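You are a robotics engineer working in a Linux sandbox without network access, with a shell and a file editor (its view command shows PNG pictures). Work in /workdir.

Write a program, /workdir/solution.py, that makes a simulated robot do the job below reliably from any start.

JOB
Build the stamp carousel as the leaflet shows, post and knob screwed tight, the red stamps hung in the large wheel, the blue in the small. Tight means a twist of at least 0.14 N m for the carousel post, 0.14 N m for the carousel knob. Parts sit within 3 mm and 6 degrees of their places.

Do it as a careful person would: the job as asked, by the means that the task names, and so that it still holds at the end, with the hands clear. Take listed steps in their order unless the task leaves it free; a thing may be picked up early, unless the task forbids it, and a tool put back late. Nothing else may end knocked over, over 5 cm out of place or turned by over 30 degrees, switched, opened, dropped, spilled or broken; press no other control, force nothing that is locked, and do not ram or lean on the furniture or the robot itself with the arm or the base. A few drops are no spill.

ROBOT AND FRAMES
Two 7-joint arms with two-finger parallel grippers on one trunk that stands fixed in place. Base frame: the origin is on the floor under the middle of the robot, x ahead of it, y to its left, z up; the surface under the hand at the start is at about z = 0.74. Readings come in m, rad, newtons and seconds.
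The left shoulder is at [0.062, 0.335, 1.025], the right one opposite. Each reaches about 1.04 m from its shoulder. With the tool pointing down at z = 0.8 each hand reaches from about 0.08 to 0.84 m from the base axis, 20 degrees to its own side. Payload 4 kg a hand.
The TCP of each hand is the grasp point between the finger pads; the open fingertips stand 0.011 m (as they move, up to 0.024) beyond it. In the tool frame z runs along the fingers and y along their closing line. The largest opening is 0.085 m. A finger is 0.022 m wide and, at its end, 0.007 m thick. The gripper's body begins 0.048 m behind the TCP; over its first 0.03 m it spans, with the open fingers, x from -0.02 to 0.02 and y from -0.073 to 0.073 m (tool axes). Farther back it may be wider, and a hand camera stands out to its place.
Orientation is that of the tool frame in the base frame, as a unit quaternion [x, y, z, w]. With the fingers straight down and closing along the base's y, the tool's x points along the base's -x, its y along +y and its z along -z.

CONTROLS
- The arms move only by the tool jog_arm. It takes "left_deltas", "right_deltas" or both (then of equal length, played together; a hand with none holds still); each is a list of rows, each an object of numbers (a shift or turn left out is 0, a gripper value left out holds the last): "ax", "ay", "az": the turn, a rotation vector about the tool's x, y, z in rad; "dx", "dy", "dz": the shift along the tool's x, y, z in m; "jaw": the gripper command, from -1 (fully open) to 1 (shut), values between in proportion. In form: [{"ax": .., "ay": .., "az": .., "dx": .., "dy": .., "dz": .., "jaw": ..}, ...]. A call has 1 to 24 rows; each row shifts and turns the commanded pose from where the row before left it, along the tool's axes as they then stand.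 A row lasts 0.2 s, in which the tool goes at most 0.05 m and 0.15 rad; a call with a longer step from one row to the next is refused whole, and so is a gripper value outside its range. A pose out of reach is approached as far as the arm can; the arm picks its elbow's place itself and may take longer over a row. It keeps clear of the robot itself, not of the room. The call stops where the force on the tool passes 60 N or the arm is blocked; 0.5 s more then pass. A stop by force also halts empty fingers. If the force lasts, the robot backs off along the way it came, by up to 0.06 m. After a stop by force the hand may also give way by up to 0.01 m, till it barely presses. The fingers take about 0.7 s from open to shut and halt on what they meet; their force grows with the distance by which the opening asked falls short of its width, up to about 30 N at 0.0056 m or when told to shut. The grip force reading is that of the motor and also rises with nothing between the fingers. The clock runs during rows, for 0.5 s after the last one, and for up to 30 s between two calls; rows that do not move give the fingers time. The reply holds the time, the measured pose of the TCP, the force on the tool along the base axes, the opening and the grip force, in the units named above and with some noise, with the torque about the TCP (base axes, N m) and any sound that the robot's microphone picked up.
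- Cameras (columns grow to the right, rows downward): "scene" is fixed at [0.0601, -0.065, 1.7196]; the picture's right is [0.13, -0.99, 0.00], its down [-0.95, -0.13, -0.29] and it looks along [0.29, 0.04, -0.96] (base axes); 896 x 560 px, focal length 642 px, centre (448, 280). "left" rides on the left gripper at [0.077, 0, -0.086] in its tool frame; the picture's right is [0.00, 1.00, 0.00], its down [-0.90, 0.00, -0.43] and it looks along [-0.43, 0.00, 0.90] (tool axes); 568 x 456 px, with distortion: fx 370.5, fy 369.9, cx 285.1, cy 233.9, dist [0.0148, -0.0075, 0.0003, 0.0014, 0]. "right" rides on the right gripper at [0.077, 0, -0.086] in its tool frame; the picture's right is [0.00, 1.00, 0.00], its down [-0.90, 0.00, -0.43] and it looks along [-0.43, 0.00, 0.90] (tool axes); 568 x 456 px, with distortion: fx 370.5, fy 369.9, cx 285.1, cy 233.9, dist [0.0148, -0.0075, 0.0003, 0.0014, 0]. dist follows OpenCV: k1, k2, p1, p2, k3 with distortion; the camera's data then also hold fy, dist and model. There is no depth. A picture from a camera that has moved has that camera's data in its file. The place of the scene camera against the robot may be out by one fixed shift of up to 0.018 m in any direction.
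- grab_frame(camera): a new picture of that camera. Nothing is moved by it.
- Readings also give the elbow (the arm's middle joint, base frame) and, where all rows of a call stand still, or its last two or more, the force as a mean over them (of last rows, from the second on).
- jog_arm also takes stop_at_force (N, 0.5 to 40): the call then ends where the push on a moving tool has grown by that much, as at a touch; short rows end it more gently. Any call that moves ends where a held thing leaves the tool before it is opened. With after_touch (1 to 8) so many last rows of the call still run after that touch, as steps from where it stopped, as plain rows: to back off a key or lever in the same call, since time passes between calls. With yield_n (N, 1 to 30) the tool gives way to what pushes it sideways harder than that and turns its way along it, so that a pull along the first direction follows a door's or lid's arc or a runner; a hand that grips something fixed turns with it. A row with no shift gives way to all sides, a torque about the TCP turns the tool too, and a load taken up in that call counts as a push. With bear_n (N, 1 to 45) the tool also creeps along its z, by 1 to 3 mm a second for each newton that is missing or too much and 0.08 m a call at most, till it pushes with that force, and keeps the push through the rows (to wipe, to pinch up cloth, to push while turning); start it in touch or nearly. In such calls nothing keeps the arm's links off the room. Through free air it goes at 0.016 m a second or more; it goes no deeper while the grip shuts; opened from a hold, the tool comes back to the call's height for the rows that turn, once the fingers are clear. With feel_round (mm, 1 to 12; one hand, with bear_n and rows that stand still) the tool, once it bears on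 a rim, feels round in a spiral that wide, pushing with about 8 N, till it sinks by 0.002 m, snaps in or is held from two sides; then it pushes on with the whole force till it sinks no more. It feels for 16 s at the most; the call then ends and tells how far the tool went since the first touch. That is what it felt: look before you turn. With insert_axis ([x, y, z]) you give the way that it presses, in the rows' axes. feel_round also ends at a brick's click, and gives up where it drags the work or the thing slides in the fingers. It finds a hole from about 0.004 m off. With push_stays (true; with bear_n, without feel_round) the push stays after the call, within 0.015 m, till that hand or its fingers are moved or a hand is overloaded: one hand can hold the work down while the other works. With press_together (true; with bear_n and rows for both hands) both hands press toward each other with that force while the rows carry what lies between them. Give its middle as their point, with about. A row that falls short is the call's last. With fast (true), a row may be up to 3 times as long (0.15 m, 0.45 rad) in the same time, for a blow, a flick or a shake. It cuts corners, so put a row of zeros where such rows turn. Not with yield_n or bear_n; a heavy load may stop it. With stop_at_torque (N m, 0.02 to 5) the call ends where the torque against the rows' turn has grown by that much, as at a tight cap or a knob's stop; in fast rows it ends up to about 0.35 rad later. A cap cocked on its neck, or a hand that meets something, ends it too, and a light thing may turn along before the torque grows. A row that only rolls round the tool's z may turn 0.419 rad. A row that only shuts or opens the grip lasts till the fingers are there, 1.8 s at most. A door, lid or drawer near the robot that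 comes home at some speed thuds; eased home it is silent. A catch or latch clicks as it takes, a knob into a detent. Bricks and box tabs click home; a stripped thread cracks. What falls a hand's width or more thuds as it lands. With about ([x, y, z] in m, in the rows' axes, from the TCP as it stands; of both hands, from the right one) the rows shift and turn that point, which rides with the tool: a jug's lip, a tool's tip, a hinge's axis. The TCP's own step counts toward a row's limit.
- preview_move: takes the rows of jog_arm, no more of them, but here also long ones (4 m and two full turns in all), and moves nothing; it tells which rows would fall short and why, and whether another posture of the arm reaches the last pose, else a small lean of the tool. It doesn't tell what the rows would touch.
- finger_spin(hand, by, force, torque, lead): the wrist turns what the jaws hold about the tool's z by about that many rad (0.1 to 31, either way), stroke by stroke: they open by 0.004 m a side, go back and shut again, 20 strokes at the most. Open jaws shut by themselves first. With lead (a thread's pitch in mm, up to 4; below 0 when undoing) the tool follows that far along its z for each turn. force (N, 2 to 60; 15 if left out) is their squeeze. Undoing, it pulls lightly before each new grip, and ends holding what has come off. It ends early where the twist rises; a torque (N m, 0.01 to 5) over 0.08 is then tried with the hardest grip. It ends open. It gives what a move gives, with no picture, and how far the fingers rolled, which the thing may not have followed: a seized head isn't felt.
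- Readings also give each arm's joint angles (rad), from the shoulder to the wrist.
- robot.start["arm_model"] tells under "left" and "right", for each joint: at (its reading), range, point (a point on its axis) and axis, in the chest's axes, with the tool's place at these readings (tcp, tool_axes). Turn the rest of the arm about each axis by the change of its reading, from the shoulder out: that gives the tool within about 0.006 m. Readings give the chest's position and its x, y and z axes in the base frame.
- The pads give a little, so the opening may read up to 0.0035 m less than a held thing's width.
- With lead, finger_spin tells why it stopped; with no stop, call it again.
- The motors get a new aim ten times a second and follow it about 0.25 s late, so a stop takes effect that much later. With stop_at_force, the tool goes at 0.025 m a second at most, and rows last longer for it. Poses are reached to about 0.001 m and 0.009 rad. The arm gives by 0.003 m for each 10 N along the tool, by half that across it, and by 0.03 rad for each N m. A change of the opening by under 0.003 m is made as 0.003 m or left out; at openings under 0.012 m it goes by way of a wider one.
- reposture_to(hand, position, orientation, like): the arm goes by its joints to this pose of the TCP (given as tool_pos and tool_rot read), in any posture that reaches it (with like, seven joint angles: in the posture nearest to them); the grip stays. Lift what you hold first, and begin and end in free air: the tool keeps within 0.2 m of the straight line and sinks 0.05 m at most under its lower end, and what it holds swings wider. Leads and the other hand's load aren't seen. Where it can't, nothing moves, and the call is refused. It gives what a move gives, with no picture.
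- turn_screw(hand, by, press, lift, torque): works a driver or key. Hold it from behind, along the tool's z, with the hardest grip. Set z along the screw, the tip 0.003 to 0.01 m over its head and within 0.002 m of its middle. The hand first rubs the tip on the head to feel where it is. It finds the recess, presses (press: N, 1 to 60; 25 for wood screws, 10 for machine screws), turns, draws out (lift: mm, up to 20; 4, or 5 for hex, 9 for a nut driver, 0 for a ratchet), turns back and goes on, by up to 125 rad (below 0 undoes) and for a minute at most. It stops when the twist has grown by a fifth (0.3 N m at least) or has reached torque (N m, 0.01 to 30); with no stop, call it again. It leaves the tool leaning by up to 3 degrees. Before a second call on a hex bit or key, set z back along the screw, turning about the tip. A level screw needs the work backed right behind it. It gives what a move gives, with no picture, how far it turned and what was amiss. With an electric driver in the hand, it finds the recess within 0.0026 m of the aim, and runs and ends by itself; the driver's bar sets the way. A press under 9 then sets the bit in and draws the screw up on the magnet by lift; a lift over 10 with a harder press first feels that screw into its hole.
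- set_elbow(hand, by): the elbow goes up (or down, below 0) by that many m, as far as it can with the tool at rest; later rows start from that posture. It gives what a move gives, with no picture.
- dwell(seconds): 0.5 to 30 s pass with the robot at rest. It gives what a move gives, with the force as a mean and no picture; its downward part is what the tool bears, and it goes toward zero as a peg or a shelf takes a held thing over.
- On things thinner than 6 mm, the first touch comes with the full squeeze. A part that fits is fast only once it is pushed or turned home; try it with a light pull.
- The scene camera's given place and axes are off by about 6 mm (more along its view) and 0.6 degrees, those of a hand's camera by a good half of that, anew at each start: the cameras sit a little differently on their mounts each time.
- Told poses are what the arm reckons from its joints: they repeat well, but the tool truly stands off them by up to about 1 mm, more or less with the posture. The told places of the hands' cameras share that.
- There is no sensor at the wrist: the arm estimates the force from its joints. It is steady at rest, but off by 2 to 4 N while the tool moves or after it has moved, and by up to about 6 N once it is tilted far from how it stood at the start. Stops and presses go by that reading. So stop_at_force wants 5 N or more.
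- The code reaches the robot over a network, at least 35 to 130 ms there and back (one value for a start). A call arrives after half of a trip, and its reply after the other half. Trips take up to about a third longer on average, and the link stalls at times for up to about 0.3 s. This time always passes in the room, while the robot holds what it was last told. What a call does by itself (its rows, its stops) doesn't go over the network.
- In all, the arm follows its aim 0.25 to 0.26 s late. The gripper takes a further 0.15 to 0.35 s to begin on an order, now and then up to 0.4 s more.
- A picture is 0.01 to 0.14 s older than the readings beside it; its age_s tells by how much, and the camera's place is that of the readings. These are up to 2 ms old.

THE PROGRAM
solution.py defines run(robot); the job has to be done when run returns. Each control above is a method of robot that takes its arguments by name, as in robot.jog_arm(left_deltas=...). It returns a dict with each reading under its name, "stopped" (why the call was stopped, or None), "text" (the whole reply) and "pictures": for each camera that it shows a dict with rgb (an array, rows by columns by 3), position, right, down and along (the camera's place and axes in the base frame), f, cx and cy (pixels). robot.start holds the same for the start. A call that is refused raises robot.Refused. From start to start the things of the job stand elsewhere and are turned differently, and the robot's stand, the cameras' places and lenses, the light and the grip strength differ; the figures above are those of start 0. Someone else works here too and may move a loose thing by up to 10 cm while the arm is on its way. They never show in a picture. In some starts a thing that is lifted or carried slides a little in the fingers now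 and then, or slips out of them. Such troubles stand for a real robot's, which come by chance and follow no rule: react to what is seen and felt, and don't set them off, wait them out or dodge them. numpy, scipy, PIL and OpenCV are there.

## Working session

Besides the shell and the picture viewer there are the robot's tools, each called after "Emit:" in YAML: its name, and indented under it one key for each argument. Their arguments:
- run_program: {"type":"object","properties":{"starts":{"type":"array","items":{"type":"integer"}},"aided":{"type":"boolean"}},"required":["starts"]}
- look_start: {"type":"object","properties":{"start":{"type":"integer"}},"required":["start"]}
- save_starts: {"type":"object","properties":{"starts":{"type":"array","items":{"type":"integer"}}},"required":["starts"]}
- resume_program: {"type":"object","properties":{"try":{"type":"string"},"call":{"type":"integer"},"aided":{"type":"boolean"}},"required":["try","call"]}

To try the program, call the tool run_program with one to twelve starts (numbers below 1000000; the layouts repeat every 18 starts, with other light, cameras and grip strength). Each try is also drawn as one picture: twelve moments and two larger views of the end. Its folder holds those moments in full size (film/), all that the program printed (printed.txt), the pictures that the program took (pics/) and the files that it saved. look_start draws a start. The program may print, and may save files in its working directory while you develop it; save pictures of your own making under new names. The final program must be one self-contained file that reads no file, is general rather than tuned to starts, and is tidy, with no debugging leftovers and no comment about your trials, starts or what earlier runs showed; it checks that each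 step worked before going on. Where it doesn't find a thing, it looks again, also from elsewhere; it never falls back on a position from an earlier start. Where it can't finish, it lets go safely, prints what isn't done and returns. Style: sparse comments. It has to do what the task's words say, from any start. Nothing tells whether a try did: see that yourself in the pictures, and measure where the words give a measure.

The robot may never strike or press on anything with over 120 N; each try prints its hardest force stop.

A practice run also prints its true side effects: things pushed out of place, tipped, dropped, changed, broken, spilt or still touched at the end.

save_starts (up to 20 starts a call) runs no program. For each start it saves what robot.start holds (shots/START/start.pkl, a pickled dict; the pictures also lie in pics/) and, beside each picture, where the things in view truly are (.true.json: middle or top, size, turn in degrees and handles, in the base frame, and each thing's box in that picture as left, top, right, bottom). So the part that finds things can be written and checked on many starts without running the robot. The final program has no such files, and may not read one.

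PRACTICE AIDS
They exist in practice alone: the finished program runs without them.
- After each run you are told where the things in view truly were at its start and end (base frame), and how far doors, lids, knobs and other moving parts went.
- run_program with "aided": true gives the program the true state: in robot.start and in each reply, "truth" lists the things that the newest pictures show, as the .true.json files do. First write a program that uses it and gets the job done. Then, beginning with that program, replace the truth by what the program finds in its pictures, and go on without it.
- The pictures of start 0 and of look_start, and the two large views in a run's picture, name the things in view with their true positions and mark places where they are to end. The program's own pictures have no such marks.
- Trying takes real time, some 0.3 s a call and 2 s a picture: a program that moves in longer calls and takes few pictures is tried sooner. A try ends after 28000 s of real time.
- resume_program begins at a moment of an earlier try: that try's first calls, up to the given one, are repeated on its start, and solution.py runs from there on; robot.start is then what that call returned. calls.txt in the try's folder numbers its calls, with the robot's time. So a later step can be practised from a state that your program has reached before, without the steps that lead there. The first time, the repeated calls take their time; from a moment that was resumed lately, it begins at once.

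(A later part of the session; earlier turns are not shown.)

```bash
cd /workdir && sed -n 1,300p src/5_job.py
```

```text
# ---------------------------------------------------------------- handling

class Unfinished(Exception):
    """The job cannot be carried on."""


# Where the fingertips come on the upright part, and its width there (mm).
GRIPS = {'washer': (-3, 28), 'large': (7, 30), 'small': (7, 30), 'red': (46, 22), 'blue': (46, 22), 'post': (49, 25), 'knob': (17, 30)}
PAD = np.array([0, 0, TIP - 0.007])
KEEP_CLEAR, ORBIT = 0.102, 0.13  # radii round the spindle: where no loose part may be, and where parts are carried
# Poses of the left hand for pictures, from the base: over the table, over the spindle, and farther out.
SURVEY = np.array([(-0.05, 0.25, 1.06, 1.4, 0), (-0.17, 0.14, 1.06, 0.6, 0), (0.02, 0.08, 1.06, 0.4, 0),
                   (0, 0, 0.95, 0.4, 0), (0, 0, 0.99, 2.4, 0), (0, 0, 0.97, 4.4, 0)])
OUTSKIRTS = np.array([(-0.12, 0.42, 1.04, 1.6, 0), (0.06, 0.36, 1.04, 0.8, 0), (0.08, 0.16, 0.98, 0.6, 0),
                      (-0.15, 0.03, 0.92, 3.0, 0), (-0.2, 0.22, 0.98, 2.4, 0)])


def lean(hold):
    """The tool's tilt at which the held part is upright."""
    return np.arctan2(hold.axis[0], -hold.axis[2])


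def footprint(thing):
    """Its middle, and how far from that it reaches sideways."""
    middle = (thing.points.min(0) + thing.points.max(0)) / 2
    return middle, np.hypot(*(thing.points - middle)[:, :2].T).max()


class Hands:
    """Looks for parts, picks them up and sets them down."""

    def __init__(self, robot):
        self.robot, self.scene = robot, None
        self.arms = [Arm(robot, 'left'), Arm(robot, 'right')]
        self.arm, self.tried = self.arms[0], []

    def other(self, arm):
        return self.arms[arm is self.arms[0]]

    def orbit(self, start, goal):
        """Waypoints that carry a part low round the carousel, to be lifted beside it and away from the table's edge."""
        centre = self.scene.base.o
        begin = bearing(start[:3] - centre)
        sweep = wrap((bearing(goal[:3] - centre) if apart(goal, centre) > 0.03 else np.clip(begin, -np.pi / 2, np.pi / 2)) - begin)
        lead_in = abs(apart(start, centre) - ORBIT) + MM
        return [np.r_[(centre + ORBIT * heading(begin + share * sweep))[:2], 0,
                      start[3:] + (goal - start)[3:] * (lead_in + share * ORBIT * abs(sweep)) / (lead_in + ORBIT * abs(sweep))]
                for share in np.linspace(0, 1, int(abs(sweep) / 0.5) + 2)]

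    def routes(self, arm, goal, opening=None):
        """Yields the lowest clear ways to the goal: up, across and down."""
        def gaps(poses):
            return self.scene.gaps(poses, opening or arm.opening, arm.held and arm.hold, [arm.held], height=0.01)

        def margin(pose):
            return min(0.012, *(min(0.6 * gap, 0.005) + 0.3 * apart(pose, end) + 0.03 * abs(pose - end)[3:].sum() for end, gap in ends))
        ends = list(zip((arm.pose, goal), gaps([arm.pose, goal])))
        inbound = arm.held and apart(goal, self.scene.base.o) < ORBIT and apart(arm.pose, self.scene.base.o) > KEEP_CLEAR
        for detour in [self.orbit(arm.pose, goal), []] if inbound else [[]]:
            low = [arm.pose] + detour
            for z in np.arange(arm.pose[2] if detour else max(arm.pose[2], goal[2]), 1.16, 0.015):
                path = [arm.drawn_in(level(p, z)) for p in low] + [arm.drawn_in(level(p, max(z, goal[2]))) for p in (low[-1], goal)] + [goal]
                path = [b for a, b in zip([arm.pose] + path, path) if np.abs(a - b).max() > 1e-6] or [goal]
                poses = list(between(arm.pose, path, 0.01, 0.15))
                if ends[1][1] > MM and all(gap >= margin(pose) for pose, gap in zip(poses, gaps(poses))):
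                    yield path
                    break

    def use(self, arm):
        """Gets the other hand out of the way, and this arm out of a posture that would run its shoulder into its stop."""
        self.arm = arm
        self.park(self.other(arm))
        if not arm.held and (arm.joints[1] < -0.25 or abs(arm.joints[0]) > 2):
            self.park(arm)
            arm.unwind()

    def park(self, arm):
        if np.abs(arm.pose - arm.home).max() > 0.02:
            over = [arm.drawn_in(level(arm.pose, max(1.05, arm.pose[2]))), arm.home]
            arm.move(*(next(self.routes(arm, arm.home), over) if self.scene else over))

    def travel(self, arm, goal, then=(), opening=None):
        """Goes to the goal if it can go on from there as given; tells whether it went."""
        self.use(arm)
        for path in self.routes(arm, goal, opening):
            if arm.can(*path, *then):
                if not arm.move(*path, stride=0.02 if arm.held else 0.045, opening=opening):
                    raise Mishap('the %s hand was stopped on its way' % arm.side)
                return True
            log('   cannot', arm.side, goal, len(path)) #DEV
        log('   no way', arm.side, goal) #DEV
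        return False

    def views_from(self, arm, poses):
        views = []
        for pose in poses:
            while min(self.scene.gaps([arm.drawn_in(pose)], 0.085)) < 0.025 and pose[2] < 1.12:
                pose = raised(pose, 0.02)
            with contextlib.suppress(Mishap):
                if self.travel(arm, arm.drawn_in(pose), opening=0.085):
                    views.append(arm.look())
        return views

    def views_over(self, arm, poses):
        poses = np.r_[self.scene.base.o[:2], 0, 0, 0] + poses * [1, arm.sign, 1, arm.sign, 1]
        lowest = max(t.top for t in self.scene.things) + 0.05
        return self.views_from(arm, [level(pose, max(pose[2], lowest)) for pose in poses])

    def views_round(self, point, height, spread):
        """Pictures of a place from three sides."""
        arm = min(self.arms, key=lambda a: np.linalg.norm(point - a.shoulder) - 0.15 * (a is self.arm))
        yaw = bearing(point - arm.shoulder) + arm.sign * 1.0
        return self.views_from(arm, [np.r_[(point + spread * heading(yaw + a))[:2], height, yaw, 0] for a in (np.pi, 1.6, -1.6)])

    def views_under(self, sides):
        """Slanting pictures of what lies under the wheels."""
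        views = []
        for side in sides:
            point = self.scene.base.o + ORBIT * heading(side) + 0.1 * UP
            options = [(arm, np.r_[point, yaw, -0.4]) for arm in self.arms for yaw in yaws_like(side + np.pi, 2 * np.pi)]
            arm, pose = min(options, key=lambda o: o[0].strain(o[1]) ** 4 + 0.4 * (o[0] is not self.arm))
            views += self.views_from(arm, [pose])
        return views

    def bases(self):
        """Yields the carousel's base as it is seen from one place after another."""
        ground = TABLE + MAT_THICKNESS
        for (x, y), arm in itertools.product(((0.38, 0.05), (0.30, 0.25), (0.50, 0.20)), self.arms):
            self.use(arm)
            arm.move(np.array([x, y * arm.sign, 1.10, 0.3 * arm.sign, 0]))
            view = arm.look()
            for score, spot in sorted(round_spots(view, 'base', ground), key=lambda s: -s[0])[:2]:
                base = refit(Thing('base', np.r_[spot[:2], ground]), [view], [], 2 * np.array(AROUND))
                log('base', base.o, score, base.support) #DEV
                if score + base.support > 0.95:
                    yield base

    def survey(self):
        for base in self.bases():
            scene, views = Scene(base), {}
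            self.scene = scene
            for arm in self.arms:
                arm.eye = np.zeros(6)
                views[arm] = self.views_over(arm, SURVEY)
                calibrate(arm, views[arm], [base, scene.mat], (12, 8, 5, 3, 2))
                log('first', arm.side, scene.base.o * 1000, support(match(scene.mat, views[arm], [base], 3))) #DEV
            every = [view for arm in self.arms for view in views[arm]]
            if support(match(scene.mat, every, [base], 3)) > 0.4:
                break
        else:
            raise Unfinished('the carousel base was not found')
        scene.find_leaflet(every)
        scene.detect(every)
        for arm in self.arms:
            calibrate(arm, views[arm], [scene.mat] + scene.things, (3, 2, 1.5))
            log('eye', arm.side, arm.eye * 1000, 'base', scene.base.o * 1000) #DEV
        if not scene.complete:
            self.search()
        for thing in scene.loose('washer', 'post'):
            if thing.tilt < 0.1 and (thing.kind == 'post' or thing.o[2] > scene.floor(thing.o) + PEG_HEIGHT / 2):
                scene.things.append(Thing('cup' if thing.kind == 'post' else 'peg', np.r_[thing.o[:2], scene.floor(thing.o)]))
        for t in scene.loose(): log('  ', t.kind, t.o, round(np.degrees(t.tilt)), round(t.support, 2)) #DEV

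    def examine(self, views, least):
        self.scene.refresh(views)
        self.scene.detect(views, least)

    def search(self):
        """Looks round the place where a part was lost, then farther and farther afield, till none is missing."""
        place, self.scene.lost_at, views = self.scene.lost_at, None, []
        rounds = [functools.partial(self.views_over, arm, poses) for poses in (SURVEY, OUTSKIRTS) for arm in (self.arm, self.other(self.arm))]
        rounds.insert(1, functools.partial(self.views_under, np.arange(1, 8) * np.pi / 4))
        if place is not None:
            rounds.insert(0, functools.partial(self.views_round, place, 1.0, 0.07))
        for k, pictures in enumerate(rounds):
            log('search', k, [k for k in PARTS if self.scene.missing(k)], place) #DEV
            views += pictures()
            self.examine(views, 0.56 if k < 2 else 0.47)
            if self.scene.complete:
                break
        self.scene.lost_at = None

    def inspect(self, thing):
        """Measures a tipped part anew, close up."""
        side = bearing(thing.mark - self.scene.base.o)
        views = self.views_round(thing.mark, 0.88, 0.05) if self.lies_free(thing) else self.views_under(side + np.array([-0.7, 0, 0.7]))
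        self.scene.forget(thing)
        self.scene.detect(views, 0.56)
        found = min(self.scene.loose(thing.kind), key=lambda t: apart(t.mark, thing.mark), default=None)
        if found is None or apart(found.mark, thing.mark) > 0.02:
            raise Mishap('the %s is not where it was' % NAMES[thing.kind])
        log('inspected', found.kind, found.o, found.axis, np.degrees(found.tilt), found.support) #DEV
        return found

    def grasps(self, arm, thing, tilts):
        """Yields the reachable ways to take the part: pose and width. Unless it is lying, the tilts count from its axis."""
        tips, width = MM * np.array(GRIPS[thing.kind])
        if thing.lying:
            places, yaws = [(MARKS[thing.kind], width)], yaws_like(bearing(thing.axis), np.pi)
            places += [(0.008, 2 * thing.radius)] * (thing.kind in ('red', 'blue'))
        else:
            places = [(tips + TIP - PAD[2], width)]
            yaws = [yaw for yaw in yaws_like(0, np.pi / 12) if abs(thing.axis @ heading(yaw + np.pi / 2)) < 0.15]
        for (height, width), yaw, tilt in itertools.product(places, yaws, tilts):
            rise, slant = (0, 0) if thing.lying else (min(0.011 * abs(tilt), 0.0025), np.arcsin(thing.axis @ heading(yaw)))
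            pose = self.scene.off_floor(pose_at(thing.at(height + rise), PAD - [0.006 * np.sin(tilt), 0, 0], yaw, tilt + slant))
            if arm.strain(pose) < 1:
                yield pose, width

    def room(self, pose, opening, hold=None, ignore=(), way=UP):
        """The clearance on the last stretch to the pose."""
        least, stretch = 1.0, (pose + np.r_[back * way, 0, 0] for back in (0, 0.015, 0.03, 0.05, 0.07, 0.1))
        for gap in self.scene.gaps(stretch, opening, hold, ignore):
            least = min(least, gap)
            if least < 0.002:
                break
        return least

    def tries(self, pose):
        """How often a hand has been there, so that what failed is not simply repeated."""
        return sum((abs(pose - old) < [0.006, 0.006, 0.006, 0.1, 0.1]).all() for old in self.tried)

    def pick(self, thing, options):
        """Grips the part by the best of the options (cost, arm, pose, width) that has room; returns the arm or None."""
        ranked = []
        for cost, arm, pose, width in options:
            room = self.room(pose, width + PLAY, ignore=[thing])
            if room > 0.002:
                ranked.append((cost - 800 * min(room, 0.008) + 5 * self.tries(pose), arm, pose, width))
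        for _, arm, pose, width in sorted(ranked, key=lambda o: o[0])[:30]:
            hover = level(pose, max(thing.top + 0.015, self.scene.mat.o[2] + 0.07) + TIP)
            if self.travel(arm, hover, then=[pose], opening=width + PLAY):
                log('pick', thing.kind, arm.side, pose, 'room', round(self.room(pose, width + PLAY, ignore=[thing]), 4), len(ranked)) #DEV
                self.tried.append(pose)
                self.close_on(arm, thing, pose + self.sight(arm, thing, 0.007), width)
                return arm
        return None

    def sight(self, arm, thing, leeway):
        """Checks in a new picture that the part and its neighbours are still there; returns how far it has shifted."""
        before, views = thing.mark, [arm.look()]
        seen = refit(thing, views, self.scene.without(thing), AROUND)
        log('   sight', (seen.mark - before) * 1000, round(seen.support, 2), round(seen.shown, 2)) #DEV
        if seen.support < 0.38 and seen.shown <= 0.1:
            return np.zeros(5)
        if seen.support < 0.38:
            self.scene.forget(thing)
            raise Mishap('the %s is not where it was' % NAMES[thing.kind])
        thing.o, thing.R = seen.o, seen.R
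        if not self.scene.refresh(views) or apart(seen.mark, before) > leeway:
            raise Mishap('things have moved')
        return np.r_[seen.mark - before, 0, 0]

    def close_on(self, arm, thing, pose, width):
        if not arm.creep(level(pose, arm.pose[2]), pose):
            self.scene.forget(thing)
            raise Mishap('the fingers met something on the way down')
        self.sight(arm, thing, 0.004 if thing.tilt < 0.25 else 0.007)
        arm.grip(0)
        if abs(arm.opening - width) > 0.004:
            log('   grip', arm.opening) #DEV
            arm.grip(width + PLAY)
            self.scene.forget(thing)
            raise Mishap('the %s was not gripped' % NAMES[thing.kind])
        # The pads centre the part and square its axis.
        hold = thing.seen_from(arm.p, arm.R)
        hold.shift(np.r_[0, -hold.mark[1], 0, np.cross(hold.axis, unit(hold.axis * [1, 0, 1]))], hold.mark)
        arm.take(thing, hold)
        arm.taken_at, arm.taken_from, arm.gripped = arm.pose, thing.bottom, arm.opening
        seen = fit(thing, [arm.look()], self.scene.without(thing), slack(xy=0.001), (3, 2, 1))
        log('   grip', arm.opening, hold.o * 1000, (seen.o - thing.o) @ arm.R * 1000, round(seen.support, 2)) #DEV
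        if seen.support > 0.4:
            arm.take(thing, seen.seen_from(arm.p, arm.R))

    def measure_hold(self, arm):
        """Measures how the part sits in the fingers now: as before, slid down, or else turned. Gives the view if it was seen."""
        thing, view, (x, y, _), still, pads = arm.held, arm.look(), arm.R.T, np.zeros(3), arm.p + arm.R @ PAD

        def attempt(doubt, slid, turned, along, across, tilt):
            start = copy.copy(thing)
            start.shift(np.r_[-slid * MM * UP, still], pads)
            start.shift(np.r_[still, turned * y], pads)
            freedom = np.array([np.r_[across * MM * x, still], np.r_[0.4 * MM * y, still], np.r_[along * MM * UP, still],
                                np.r_[still, tilt * y], np.r_[still, 0.03 * thing.axis * (thing.kind in WHEELS)]]).T
            seen = fit(start, [view], self.scene.without(thing), freedom, (4, 2, 1), pads)
            return seen.support - doubt, seen
        fits = [attempt(0, 0, 0, 0, 0.3, 0)] + [attempt(0.07, slid, 0, 3, 0.2, 0) for slid in range(0, 16, 5)]
        fits += [attempt(0.14, slid, 0, 3, 1, 0.06) for slid in (0, 5)]
        if fits[0][0] < 0.4 and max(f[0] for f in fits) < 0.55:
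            fits += [attempt(0.07, slid, 0, 3, 0.2, 0) for slid in range(20, 46, 5)]
            fits += [attempt(0.14 + 0.015 * abs(k), slid, 0.15 * k, 3, 1, 0.08) for slid in range(0, 40, 6) for k in range(-8, 9)]
        seen = max(fits, key=lambda f: f[0])[1]
        hold = seen.seen_from(arm.p, arm.R)
        log('   hold', (hold.o - arm.hold.o) * 1000, round(lean(hold) - lean(arm.hold), 3), np.array([f[1].support for f in fits[:7]] + [seen.support]).round(2), round(seen.shown, 2)) #DEV
        if seen.support > 0.42:
            arm.take(thing, hold)
            return view
        arm.jog([arm.pose] * 3)  # notices if it is gone
```

```bash
cd /workdir && sed -n 300,500p src/5_job.py
```

```text
        arm.jog([arm.pose] * 3)  # notices if it is gone
        return None

    def check_hold(self, arm, tilt):
        """Makes sure that the held part is upright within that tilt; gives the view."""
        view = self.measure_hold(arm)
        if view is None or arm.held.tilt > tilt:
            raise Mishap('the %s sits askew in the fingers' % NAMES[arm.held.kind])
        return view

    def lift(self, arm):
        thing, before = arm.held, arm.hold.mark
        upright = thing.tilt < 0.25
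        if not arm.move(raised(arm.pose, 0.03), stride=0.01):
            raise Mishap('the %s could not be lifted' % NAMES[thing.kind])
        self.check_hold(arm, 0.25 if upright else np.pi)
        if upright and np.linalg.norm(arm.hold.mark - before) > 0.005:
            raise Mishap('the %s slid in the fingers' % NAMES[thing.kind])

    def release(self, arm):
        """Opens the fingers and lifts them clear of the part."""
        thing, arm.held = arm.held, None
        arm.grip(arm.opening + PLAY - 0.002)
        arm.move(level(arm.pose, max(arm.pose[2] + 0.04, thing.top + 0.02 + TIP)), stride=0.015)

    def openness(self, spot, size, cylinders):
        """The room round a part of that size at the spot."""
        ring = np.r_[spot[:2], self.scene.floor(spot)] + arc(size / MM + 10, 10, circle(24))[:, :3]
        return min(apart(spot, self.scene.base.o) - KEEP_CLEAR - size + 0.01, self.scene.gap(ring, cylinders))

    def landings(self, arm, tilt, taker, margin):
        """Yields poses with that much room which put the held part on the mat at that tool tilt, the handiest first."""
        scene, hold, options, axes = self.scene, arm.hold, [], frame([0, 0, 0, 0, tilt])
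        model = Thing(hold.kind, axes @ hold.o, axes @ hold.R)
        middle, size = footprint(model)
        height, cylinders, upright = middle[2] - model.bottom, solids(scene.without(arm.held)), model.tilt < 0.25
        for cell in itertools.product(np.arange(-0.12, 0.13, 0.02), np.arange(-0.26, 0.27, 0.02), [0]):
            spot = scene.mat.place(np.array(cell))
            spare, awkward = apart(spot, scene.base.o) - KEEP_CLEAR - size, taker.stretch(np.r_[spot + 0.08 * UP, 0, 0])
            if (scene.inset(spot) < min(size, 0.04) + margin or (upright and spare < 2 * margin) or awkward > 0.9
                    or scene.gap(spot[None] + 0.005 * UP, cylinders) < min(hold.radius + margin, 0.03)):
                continue
            cost = 2 * apart(spot, arm.pose) + awkward ** 2 - 30 * self.openness(spot, size, cylinders)
            cost += 8 * max(0.0, -cell[0] - 0.03)  # away from the table's edge
            for yaw in yaws_like(0, np.pi / 6):
                pose = scene.off_floor(pose_at(spot + height * UP, middle @ axes, yaw, tilt))
                if arm.strain(pose) < 0.9:
                    options.append((cost + 0.15 * abs(yaw - arm.pose[3]) + arm.strain(pose) ** 2, pose))
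        for _, pose in sorted(options, key=lambda o: o[0]):
            again = scene.off_floor(pose_at(pose[:3] + frame(pose) @ hold.mark, PAD, pose[3], 0.8 * np.sign(model.axis[0])))
            if (self.room(pose, 0.04, hold, [arm.held]) > margin
                    and (upright or (arm.strain(again) < 0.9 and self.room(again, 0.04, ignore=[arm.held]) > margin))):
                yield pose

    def tilts_to_rest(self, hold):
        """The tool tilts that stand the held part up, unless it is held by its foot, or else lay it on its side."""
        upright = [lean(hold)] * bool((hold.mark - PAD) @ hold.axis < 0.02)
        sides = [lean(hold) + k * np.radians(LYING[hold.kind][0]) for k in (-1, 1) if hold.kind in LYING]
        return [tilt for tilt in upright + sorted(wrap(np.array(sides)), key=abs) if abs(tilt) < 1.0]

    def set_down(self, arm, taker=None):
        """Puts the held part on a free spot that the taker reaches, upright if it can be, or else back where it was."""
        thing = arm.held
        spots = [itertools.islice(self.landings(arm, tilt, taker or arm, margin), 10)
                 for tilt in self.tilts_to_rest(arm.hold) for margin in (0.01, 0.005)]
        pose = next((p for p in itertools.chain(*spots, [arm.taken_at]) if self.travel(arm, raised(p, 0.03), then=[p])), None)
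        if pose is None:
            raise Mishap('there is no free spot for the %s' % NAMES[thing.kind])
        spot, upright = thing.o, thing.tilt < 0.25
        self.measure_hold(arm)
        if upright and thing.tilt > 0.02:
            arm.move(pose_at(spot, arm.hold.o, pose[3], np.clip(lean(arm.hold), pose[4] - 0.25, pose[4] + 0.25)))
        self.let_down(arm)

    def let_down(self, arm):
        """Lowers the held part onto what is under it and lets go."""
        thing, scene = arm.held, self.scene
        rest = scene.off_floor(raised(arm.pose, scene.floor(thing.o) - thing.bottom))
        if arm.creep(raised(rest, 0.004)):
            arm.creep(rest, stride=0.0015)
        log('set down', thing.kind, arm.side, arm.pose, thing.o, np.degrees(thing.tilt)) #DEV
        self.release(arm)
        thing.R = spin(thing.yaw) if thing.tilt < 0.25 else thing.R
        ground = arm.taken_from if apart(arm.pose, arm.taken_at) < 0.004 else scene.floor(thing.o)
        thing.o = thing.o + (ground - thing.bottom) * UP
        self.sight(arm, thing, 0.015)

    def lies_free(self, thing):
        """Whether nothing of the carousel is above the part."""
        roofs = solids([t for t in self.scene.things if not t.loose and t.bottom > thing.bottom + 0.02])
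        return all(self.scene.gap(thing.points + up * UP, roofs) > MM for up in np.arange(0.01, 0.1, 0.006) if thing.top + up > 0.78)

    def pinches(self, arm, thing):
        """Yields the reachable ways to get the fingers either side of a part, however it lies: pose and width."""
        heights, yaws = CYLINDERS[thing.kind][:, 1:].mean(1), yaws_like(bearing(thing.axis), np.pi / 8)
        for height, yaw, tilt in itertools.product(heights, yaws, (0, 0.2, -0.4, 0.4, 0.7, 1.0, 1.2)):
            pad = [-0.009 * np.sign(tilt), 0, TIP - 0.002] if thing.kind == 'washer' else PAD  # a thin part needs the lowest corner
            pose = self.scene.off_floor(pose_at(thing.at(height), pad, yaw, tilt))
            x, y, z = thing.seen_from(pose[:3], frame(pose)).points.T
            y = y[(abs(x) < 0.013) & (z < TIP + 0.002)]
            if len(y) > 5 and np.ptp(y) < 0.085 - PLAY and arm.strain(pose) < 1:
                yield pose + np.r_[frame(pose)[:, 1] * (y.min() + y.max()) / 2, 0, 0], np.ptp(y)

    def way_out(self, thing, pose, opening):
        """The best clear path, if any, that takes a pinched part into the open: up, across, down, and the hand away."""
        scene, hold, cylinders = self.scene, thing.seen_from(pose[:3], frame(pose)), solids(self.scene.without(thing))
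        middle, size = footprint(thing)
        spots = [middle + length * heading(angle) for length in np.arange(0.04, 0.2, 0.03) for angle in circle(16)]
        spots.sort(key=lambda p: apart(p, middle) - 6 * self.openness(p, size, cylinders) - 3 * min(scene.inset(p), 0.04))
        for spot, up in itertools.product(spots[:12], (0.003, 0.025, 0.075)):
            end = pose + np.r_[spot - middle + (scene.floor(spot) - scene.floor(middle)) * UP, 0, 0]
            path = [raised(pose, up), level(end, pose[2] + up), end, backed(end, 0.07)]
            poses = between(raised(pose, min(up, 0.025)), path[up < 0.03:], 0.008, 1)  # at first it may touch its neighbours
            if all(gap > MM for gap in scene.gaps(poses, opening, hold, [thing], -0.004)):
        return None

    def drag(self, thing):
        """Pinches a part wherever there is room and draws it into the open; tells whether a hand got at it."""
        options = []
        for arm in self.arms:
            for (pose, width), play in itertools.product(self.pinches(arm, thing), (PLAY, 0.007)):
                room = self.room(pose, width + play, ignore=[thing], way=-frame(pose)[:, 2])
                cost = abs(pose[4]) + arm.strain(pose) + self.tries(pose) - 200 * (play + min(room, 0.006))
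                if room > MM:
                    options.append((cost + thing.lying * abs(wrap(pose[3] - bearing(thing.axis), np.pi / 2)), arm, pose, width + play))
        for _, arm, pose, opening in sorted(options, key=lambda o: o[0])[:30]:
            path = self.way_out(thing, pose, opening)
            if path is not None and self.travel(arm, backed(pose, 0.07), then=[pose, *path], opening=opening):
                log('drag', thing.kind, arm.side, pose, opening, path[1] - pose) #DEV
                self.tried.append(pose)
                seen = refit(thing, [arm.look()], self.scene.without(thing), AROUND)
                shift = np.r_[seen.mark - thing.mark, 0, 0] * (seen.support > 0.45)  # the wheel may hide it
                if arm.creep(arm.pose + shift, pose + shift):
                    arm.grip(0)
                    arm.creep(*path[:2] + shift)
                    arm.creep(level(arm.pose, path[2][2]))
                    arm.grip(opening + 0.003)
                    thing.o = thing.o + (arm.pose - pose)[:3]
                arm.creep(backed(arm.pose, 0.07))
                self.scene.forget(thing)
                self.search()
                return True
        return False

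    def shift(self, thing, taker=None):
        """Moves a part to a free spot, upright or at least so that it can be stood up next; tells whether a hand got at it."""
        thing = self.inspect(thing) if thing.tilt > 0.25 else thing
        tilts = np.arange(-5, 6) * 0.2 if thing.lying else (0,) if thing.kind == 'washer' else (0, 0.3, -0.3, 0.6, -0.6)
        options = []
        for arm in self.arms if self.lies_free(thing) else []:
            for pose, width in self.grasps(arm, thing, tilts):
                hold = thing.seen_from(pose[:3], frame(pose))
                rests = self.tilts_to_rest(hold)
                if rests:
                    cost = 2 * max(abs(pose[4]), abs(rests[0])) + 3 * (rests[0] != lean(hold)) + arm.strain(pose) ** 2
                    options.append((cost + 0.1 * abs(pose[3] - arm.pose[3]) + 0.3 * (arm is not self.arm), arm, pose, width))
        arm = self.pick(thing, options)
        if arm is None:
            return self.drag(thing)
        self.lift(arm)
        self.set_down(arm, taker)
        return True

    def move_aside(self, thing, taker=None):
        """Moves the part, or else one that hems it in."""
        near = sorted((t for t in self.scene.loose() if apart(t.mark, thing.mark) < 0.1), key=lambda t: apart(t.mark, thing.mark))
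        if not any(self.shift(t, taker) for t in near if t in self.scene.things):
            raise Mishap('no hand can get at the %s' % NAMES[thing.kind])

    def fetch(self, arm, thing, yaw, tilt=0.0):
        """Grips an upright part from above, or else makes that possible; tells whether it is held."""
        options = [(abs(pose[3] - yaw) + abs(pose[3] - arm.pose[3]) + 3 * arm.strain(pose) ** 2, arm, pose, width)
                   for pose, width in self.grasps(arm, thing, [tilt])]
        if thing.tilt < 0.25 and self.pick(thing, options):
            return True
        self.move_aside(thing, arm)
        return False

    def recover(self):
        """Brings the working hand back to a safe, empty state."""
        arm = self.arm
        if arm.dropped:
            self.scene.forget(arm.held)
            arm.held = None
        elif arm.held and self.measure_hold(arm) and arm.held.tilt < 0.05 and apart(arm.pose, arm.taken_at) < 0.003:
            self.let_down(arm)
        elif arm.pose[2] < 1.08:
            arm.creep(arm.drawn_in(raised(arm.pose, 0.06)))
        if arm.held:
            self.set_down(arm)

    def leave(self):
        for _ in range(3):
            with contextlib.suppress(Mishap, self.robot.Refused):
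                if self.arm.held:
                    self.recover()
                self.park(self.arm)
                self.park(self.other(self.arm))
                return
```

```bash
cd /workdir && cat src/6_build.py
```

```text
# ---------------------------------------------------------------- the carousel

# The leaflet's steps: a part with the heights over the mat (mm) of its seat and of the spindle's tip, or stamps with their wheel.
STEPS = [('washer', 80, 120), ('large', 85, 120), ('red', 'large'), ('post', 108, 120),
         ('washer', 184, 222), ('small', 189, 222), ('blue', 'small'), ('knob', 211, 222)]
STAMPS = {'large': 'red', 'small': 'blue'}
HANG = 0.039  # of a stamp's underside below its wheel's
TURNS = {'post': 4, 'knob': 6}  # from the first touch of the threads to the seat
STROKE = 3.0  # rad
SNUG, TIGHT = 0.2, (0.3, 0.24, 0.18)  # N m, with room for the error of the arm's estimate; less only where the fingers slip


class Builder(Hands):
    def __init__(self, robot):
        super().__init__(robot)
        self.stack, self.hung, self.doubtful, self.step, self.troubled = [], {}, set(), STEPS[0], False

    def slot(self, wheel, k):
        """Its direction, and the place of the stamp that hangs in it."""
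        _, pitch, slots = WHEELS[wheel.kind]
        angle = wheel.yaw + 2 * np.pi * k / slots
        return angle, wheel.o + pitch * MM * heading(angle) - HANG * UP

    def track(self, thing, views, shifts=(), least=0.4):
        """Measures the carousel by one of its parts, a wheel's turn also by its stamps; tells whether that part was seen."""
        laden, stamps = copy.copy(thing), [stamp for (wheel, _), stamp in self.hung.items() if wheel is thing]
        laden.riders = [stamp.seen_from(thing.o, thing.R) for stamp in stamps]
        seen = refit(laden, views, self.scene.without(thing, *stamps), shifts)
        log('   track', thing.kind, (seen.o - thing.o)[:2] * 1000, round(np.degrees(seen.yaw), 1), round(seen.support, 2), round(seen.shown, 2)) #DEV
        if seen.support < least or seen.shown < (0.12 if thing.kind in WHEELS else 0.3):
            return False
        thing.R = seen.R
        seen = fit(Thing(thing.kind, seen.o, seen.R), views, self.scene.without(thing), slack(xy=0.001), (2, 1.2))
        for part in [self.scene.base] + self.stack:
            part.o = np.r_[seen.o[:2], part.o[2]]
        for (wheel, k), stamp in self.hung.items():
            stamp.o = self.slot(wheel, k)[1]
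        return True

    def find_spindle(self, views):
        return any(self.track(t, views) for t in self.stack[::-1] + [self.scene.base] if t.kind != 'washer')

    def examine(self, views, least):
        """Also follows the carousel, checks its slots, and finds a part that was left on the spindle."""
        scene, wheels = self.scene, [t for t in self.stack if t.kind in WHEELS]
        self.hung = {slot: stamp for slot, stamp in self.hung.items() if stamp in scene.things}
        for thing in wheels or [scene.base]:
            near = nearest_views(views, thing.mark, 4)
            if not self.track(thing, near):
                spots = sorted((s for view in near for s in round_spots(view, thing.kind, thing.o[2])), key=lambda s: -s[0])
                self.track(thing, near, [p - thing.o for _, p in spots[:3]], 0.55)
        for wheel, k in ((wheel, k) for wheel in wheels for k in range(WHEELS[wheel.kind][2])):
            angle, place = self.slot(wheel, k)
            stamp = self.hung.get((wheel, k)) or Thing(STAMPS[wheel.kind], place)
            seen = refit(stamp, nearest_views(views, stamp.mark, 4), scene.without(stamp), np.outer([0.005, 0.01], heading(angle)))
            log('   slot', wheel.kind, k, (wheel, k) in self.hung, (seen.o - stamp.o)[:2] * 1000, round(seen.support, 2), round(seen.shown, 2)) #DEV
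            if stamp in scene.things and seen.shown > 0.5 and seen.support < 0.25:
                scene.forget(self.hung.pop((wheel, k)))
            elif stamp not in scene.things and seen.support > least and scene.missing(stamp.kind):
                stamp.loose, self.hung[wheel, k] = False, stamp
                scene.things.append(stamp)
            if stamp in scene.things and seen.support > least and apart(seen.o, place) > 0.0025:
                self.doubtful.add((wheel, k))
        super().examine(views, least)
        kind, *heights = self.step
        if len(heights) == 2 and scene.missing(kind):
            fits = [fit(Thing(kind, scene.base.at(z * MM)), nearest_views(views, scene.base.at(z * MM), 4), scene.without(),
                        slack(xy=0.001, z=0.002), (3, 1.5)) for z in range(heights[0], heights[1] + 2, 4)]
            if kind in WHEELS:
                fits = [refit(t, nearest_views(views, t.o, 4), scene.without()) for t in fits]
            best = max(fits, key=lambda t: t.support)
            log('   on the spindle?', kind, best.o, best.support) #DEV
            scene.things += [best] * bool(best.support > least)

    def on_spindle(self, thing):
        return apart(thing.o, self.scene.base.o) < 0.005 and thing.tilt < 0.25

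    def clear_ground(self):
        """Moves one part that stands too near the spindle; tells whether there was one."""
        near = [t for t in self.scene.loose() if t.kind != 'large' and not self.on_spindle(t)
                and np.hypot(*(t.points - self.scene.base.o)[:, :2].T).min() < KEEP_CLEAR]
        if near:
            self.move_aside(near[0])
        return bool(near)

    def stand_up(self):
        """Sees to one tipped part, while there is most room for that; tells whether none was left that can be got at."""
        return not any(self.shift(t) for t in self.scene.loose() if t.tilt > 0.25 and t in self.scene.things)

    def available(self, kind):
        if not self.scene.loose(kind):
            self.search()
        if not self.scene.loose(kind):
            raise Unfinished('a %s cannot be found' % NAMES[kind])
        return self.scene.loose(kind)

    def handiness(self, arm, thing):
        """Lower is better; over 1 the arm cannot take the part where it is."""
        stretch = arm.stretch(np.r_[thing.mark + 0.02 * UP, 0, 0])
        return 2.0 if stretch > 0.98 else 0.6 * stretch + 0.3 * (arm is not self.arm)

    def mount(self, kind, seat, tip):
        """Makes one attempt to put a part on the spindle; tells whether it is on."""
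        scene = self.scene
        seat, tip = scene.base.o[2] + seat * MM, scene.base.o[2] + tip * MM
        above = np.r_[scene.base.o[:2], tip + 0.06, 0, 0]
        arm, thing = min(itertools.product(self.arms, self.available(kind)), key=lambda o: self.handiness(*o)
                         + 3 * (o[0].stretch(above) > 0.98) + (o[1].tilt > 0.25) - 2 * self.on_spindle(o[1]))
        yaw = bearing(scene.base.o - arm.shoulder) + arm.sign * (2.6 if kind in TURNS else 1.6)
        if kind in WHEELS and not self.on_spindle(thing) and self.travel(arm, above + [0, 0, 0, yaw, 0]):
            if not self.find_spindle([arm.look()]):  # now, as the wheel will hide it
                raise Mishap('the carousel is not where it was')
        if not self.fetch(arm, thing, yaw):
            return False
        if not self.on_spindle(thing):
            self.lift(arm)
            self.line_up(arm, seat, tip, yaw)
        self.thread(arm, seat + TURNS.get(kind, 0) * PITCH * MM, tip)
        if kind in TURNS:
            self.screw(arm, seat)
        thing.o, thing.R = np.r_[scene.base.o[:2], seat], spin(thing.yaw)
        self.release(arm)
        seen = refit(thing, [arm.look()], scene.without(thing))
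        log('   mounted', (seen.o - thing.o) * 1000, round(seen.support, 2), round(seen.shown, 2)) #DEV
        if seen.support < 0.3:
            scene.forget(thing)
            raise Mishap('the %s is not on its seat' % NAMES[kind])
        thing.R, thing.loose = seen.R, False
        self.stack.append(thing)
        return True

    def line_up(self, arm, seat, tip, easy):
        """Brings the held part just over the spindle's tip, at about the easy yaw."""
        thing, base = arm.held, self.scene.base

        def over(z, yaw):
            return pose_at(np.r_[base.o[:2], z], arm.hold.o, yaw, lean(arm.hold))
        yaws = yaws_like(easy, 0.5)
        if thing.kind in WHEELS:  # two slots lie along the mat, as the leaflet shows them
            yaws = yaws_like(arm.pose[3] + self.scene.mat.yaw + np.pi / 2 - thing.yaw, 2 * np.pi / WHEELS[thing.kind][2])
        for yaw in sorted(yaws, key=lambda a: abs(a - easy))[:5]:
            if self.travel(arm, over(tip + 0.02, yaw), then=[over(seat, yaw)]):
                break
        else:
            raise Mishap('the %s hand does not reach the spindle' % arm.side)
        view = self.check_hold(arm, 0.05 if thing.kind in TURNS else 0.15)
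        if thing.kind not in WHEELS and not self.find_spindle([view]):
            raise Mishap('the carousel is not where it was')
        arm.settle(over(tip + 0.004, yaw))
        log('mount', thing.kind, arm.side, arm.pose, 'off', (thing.o - base.o)[:2] * 1000) #DEV

    def thread(self, arm, rest, tip):
        """Lowers the held part over the spindle till it rests at that height, feeling round where it catches."""
        thing = arm.held
        leeway = 0.003 if thing.kind in TURNS else 0.012  # a loose fit slides down the rest by itself

        def lower(z, stride):
            return thing.o[2] < z or arm.creep(raised(arm.pose, z - thing.o[2]), stride=stride)
        for _ in range(3):
            lower(max(rest, tip - 0.016), 0.001) and lower(rest + 0.003, 0.003) and lower(rest - 0.0015, 0.001)
            if thing.o[2] > rest + leeway and thing.kind in TURNS:
                self.measure_hold(arm)
            log('   lowered', (thing.o[2] - rest) * 1000, arm.reply[arm.side + '_force']) #DEV
            if thing.o[2] > rest + leeway:
                arm.feel(3 if thing.o[2] > tip - 0.004 else 2)
            if thing.o[2] < rest + 0.003 or (thing.o[2] < rest + leeway and not lower(rest, 0.002)):
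                return
        raise Mishap('the %s does not go down the spindle' % NAMES[thing.kind])

    def screw(self, arm, seat):
        """Screws the part down, and checks by the turns it took that the twist comes from its seat."""
        thing, (tips, width), needed = arm.held, MM * np.array(GRIPS[arm.held.kind]), TURNS[arm.held.kind]
        turns = max(0.0, needed - (thing.o[2] + MM - seat) / (PITCH * MM))  # it may have been left part way down
        # Strokes keep to the middle of the wrist's range; near its ends the elbow swings and the hand strays.
        end = bearing(arm.wrist(arm.pose)) + arm.sign * np.pi - STROKE / 2
        start = np.r_[thing.mark, end + STROKE, 0]
        while turns < needed + 3:
            rolled, snug = arm.twist(float(np.clip(arm.pose[3] - end, 0.5, STROKE)), SNUG)
            turns += max(rolled / (2 * np.pi), 0.1)
            arm.move(level(start, seat + max(needed - turns, 0) * PITCH * MM + tips + TIP))
            if snug and turns < needed / 2:
                for _ in range(3):
                    if arm.opening > width + 0.003:
                        arm.twist(-4 * np.pi, 1.0)
                break
            if (snug or turns > needed + 1) and any(arm.twist(0.5, torque, force=60)[1] for torque in TIGHT):
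                return
        if arm.opening > width + 0.003:
            self.release(arm)
            self.scene.forget(thing)
        raise Mishap('the thread of the %s did not take' % NAMES[thing.kind])

    def hanging_poses(self, arm, wheel, k, hold):
        """The ways into a slot, best first: a cost, and the poses beside the rim, in the slot and at rest."""
        angle, place = self.slot(wheel, k)
        beside = place + (wheel.radius + hold.radius + 0.01 - apart(place, wheel.o)) * heading(angle)
        ways = []
        for swing, cost in ((0, 0), (0.45, 0.5), (-0.45, 0.5), (np.pi, 1.5), (np.pi - 0.45, 2), (np.pi + 0.45, 2)):
            for yaw in yaws_like(angle + swing, 2 * np.pi):
                way = [pose_at(point + up * UP, hold.o, yaw, lean(hold)) for point, up in ((beside, 0.013), (place, 0.013), (place, 0.0005))]
                strain = max(map(arm.strain, way))
                if strain < 1:
                    ways.append((cost + 2 * strain ** 4 + self.tries(way[0]), way))
        return sorted(ways, key=lambda w: w[0])

    def ways_in(self, arm, wheel, k):
        """The best ways into a slot for a stamp that is yet to be taken: cost, poses and hold. Leaning, the hand reaches farther."""
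        kind, ways = STAMPS[wheel.kind], []
        for tilt in (0, -0.2, 0.2):
            axes = frame([0, 0, 0, 0, tilt])
            hold = Thing(kind, [0, 0, TIP] - GRIPS[kind][0] * MM * axes[2], axes.T)
            ways += [(cost + 6 * abs(tilt), way, hold) for cost, way in self.hanging_poses(arm, wheel, k, hold)]
        return sorted(ways, key=lambda w: w[0])[:4]

    def in_the_way(self, poses, hold):
        return [t for t in self.scene.loose() if min(self.scene.gaps(poses, 0.032, hold, self.scene.without(t))) < 0.005]

    def hang(self, kind, wheel):
        """Makes one attempt to hang a stamp; tells whether the wheel was full."""
        scene, wheel = self.scene, next(t for t in self.stack if t.kind == wheel)
        for k in [k for w, k in self.doubtful if w is wheel]:
            self.revisit(wheel, k)
        empty = [k for k in range(WHEELS[wheel.kind][2]) if (wheel, k) not in self.hung]
        if not empty:
            return True
        stamps, choices = self.available(kind), []

        def far(arm, point):
            return np.linalg.norm(point - self.other(arm).shoulder) - np.linalg.norm(point - arm.shoulder)
        for arm, k in itertools.product(self.arms, empty):
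            for cost, way, hold in self.ways_in(arm, wheel, k):
                obstacles = self.in_the_way(way, hold)
                for stamp in stamps:
                    others = [t for t in obstacles if t is not stamp]
                    trouble = 3 * (self.handiness(arm, stamp) > 1) + (stamp.tilt > 0.25) + 2 * len(others) + 0.5 * cost
                    # Each hand begins with the stamps and slots that the other one reaches worst.
                    order = 0.3 * (arm is not self.arm) - far(arm, stamp.o) - far(arm, way[1][:3])
                    choices.append((trouble + order, arm, k, way[0], stamp, others))
        if not choices:
            raise Unfinished('a slot of the %s is out of reach' % NAMES[wheel.kind])
        _, arm, k, planned, stamp, others = min(choices, key=lambda c: c[0])
        if others:
            self.move_aside(others[0])
        if others or not self.fetch(arm, stamp, *planned[3:]):
            return False
        self.lift(arm)
        for k, way in ((j, way) for j in sorted(empty, key=lambda j: j != k) for _, way in self.hanging_poses(arm, wheel, j, arm.hold)):
            if min(scene.gaps(way, 0.032, arm.hold, [stamp, wheel])) > 0.002 and self.travel(arm, way[0], then=way[1:]):
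                self.tried.append(way[0])
                self.insert(arm, wheel, k)
                self.check_slot(arm, wheel, k)
                return False
        self.tried.append(planned)
        raise Mishap('no free slot can be reached')

    def insert(self, arm, wheel, k):
        """Slides the held stamp into the slot beside it and lets it down."""
        stamp, view, yaw = arm.held, self.check_hold(arm, 0.12), arm.pose[3]
        in_view = np.cos(yaw - self.slot(wheel, k)[0]) > 0  # else the fingers hide the wheel
        if in_view and not self.track(wheel, [view]):
            raise Mishap('the carousel is not where it was')
        ways, place = [way for _, way in self.hanging_poses(arm, wheel, k, arm.hold)], self.slot(wheel, k)[1]
        beside, inside, rest = min(ways or [[arm.pose] * 3], key=lambda way: abs(way[0][3] - yaw))
        if arm.creep(beside, inside) and apart(stamp.o, place) < 0.005:
            arm.creep(rest, stride=0.003)
        if stamp.o[2] > place[2] + 0.003:
            self.measure_hold(arm)
        log('hang', stamp.kind, k, arm.side, arm.pose, 'off', (stamp.o - place) * 1000, arm.reply[arm.side + '_force']) #DEV
        if stamp.o[2] > place[2] + 0.003 or stamp.tilt > 0.12:
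            arm.move(level(arm.pose, inside[2]), beside, stride=0.01)
            raise Mishap('the stamp did not go into the slot')
        self.release(arm)
        stamp.o, stamp.R, stamp.loose, self.hung[wheel, k] = place, np.eye(3), False, stamp

    def check_slot(self, arm, wheel, k):
        """Looks at the hung stamp under the hand, and sets it right if it is off its place."""
        for _ in range(3):
            stamp, views = self.hung.pop((wheel, k)), [arm.look()]
            self.track(wheel, views)
            angle, place = self.slot(wheel, k)
            stamp.o, self.hung[wheel, k] = place, stamp
            seen = refit(stamp, views, self.scene.without(stamp), AROUND + [0.01 * heading(angle)])
            log('   hung', (seen.o - stamp.o) * 1000, round(seen.support, 2), round(seen.shown, 2)) #DEV
            if seen.support < 0.35:
                self.scene.forget(stamp)
                raise Mishap('the stamp did not stay in its slot')
            if apart(seen.o, place) < 0.0025:
                return
            stamp.o, (tips, width) = seen.o, MM * np.array(GRIPS[stamp.kind])
            self.close_on(arm, stamp, pose_at(stamp.at(tips + 0.002), [0, 0, TIP], *arm.pose[3:]), width)
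            rest = pose_at(place, arm.hold.o, arm.pose[3], lean(arm.hold))
            arm.creep(raised(arm.pose, 0.004), raised(rest, 0.004), rest, stride=0.003)
            self.release(arm)
        print('A %s may be off its place.' % NAMES[stamp.kind])

    def revisit(self, wheel, k):
        self.doubtful.remove((wheel, k))
        ways = sorted(((cost, arm, way[2]) for arm in self.arms for cost, way, _ in self.ways_in(arm, wheel, k)), key=lambda w: w[0])
        for _, arm, rest in ways:
            if (wheel, k) in self.hung and self.travel(arm, raised(rest, 0.04), then=[rest], opening=0.034):
                return self.check_slot(arm, wheel, k)

    def persist(self, attempt, patience):
        """Repeats the attempt, recovering from so many mishaps, till it says that it is done; tells whether it did."""
        for _ in range(60):
            try:
                if self.troubled:
                    self.recover()
                    self.search()
                    self.troubled = False
                if attempt():
                    return True
            except Mishap as mishap:
                print('Trouble: %s.' % mishap)
                self.troubled, patience = True, patience - 1
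                if patience < 0:
                    break
        return False

    def do(self, step):
        self.step = step
        self.persist(self.stand_up, 2)
        if not self.persist(lambda: not self.clear_ground() and (self.hang if len(step) == 2 else self.mount)(*step), 12):
            raise Unfinished('the %s could not be put in place' % NAMES[step[0]])

    def review(self):
        """Looks the carousel over and hangs again any stamp that has come out."""
        self.examine(self.views_over(self.arm, SURVEY[3:]), 0.56)
        for step in STEPS:
            if len(step) == 2:
                self.do(step)


def run(robot):
    builder = Builder(robot)
    to_do = [(NAMES[step[0]] + 's' * (len(step) == 2), functools.partial(builder.do, step)) for step in STEPS]
    to_do = [('finding the parts', builder.survey)] + to_do + [('the last check', builder.review)]
    try:
        while to_do:
            to_do[0][1]()
            del to_do[0]
        print('The carousel is built.')
    except (Unfinished, Mishap, robot.Refused) as reason:
        print('Stopped: %s. Not done: %s.' % (reason, ', '.join(name for name, _ in to_do)))
    builder.leave()
```

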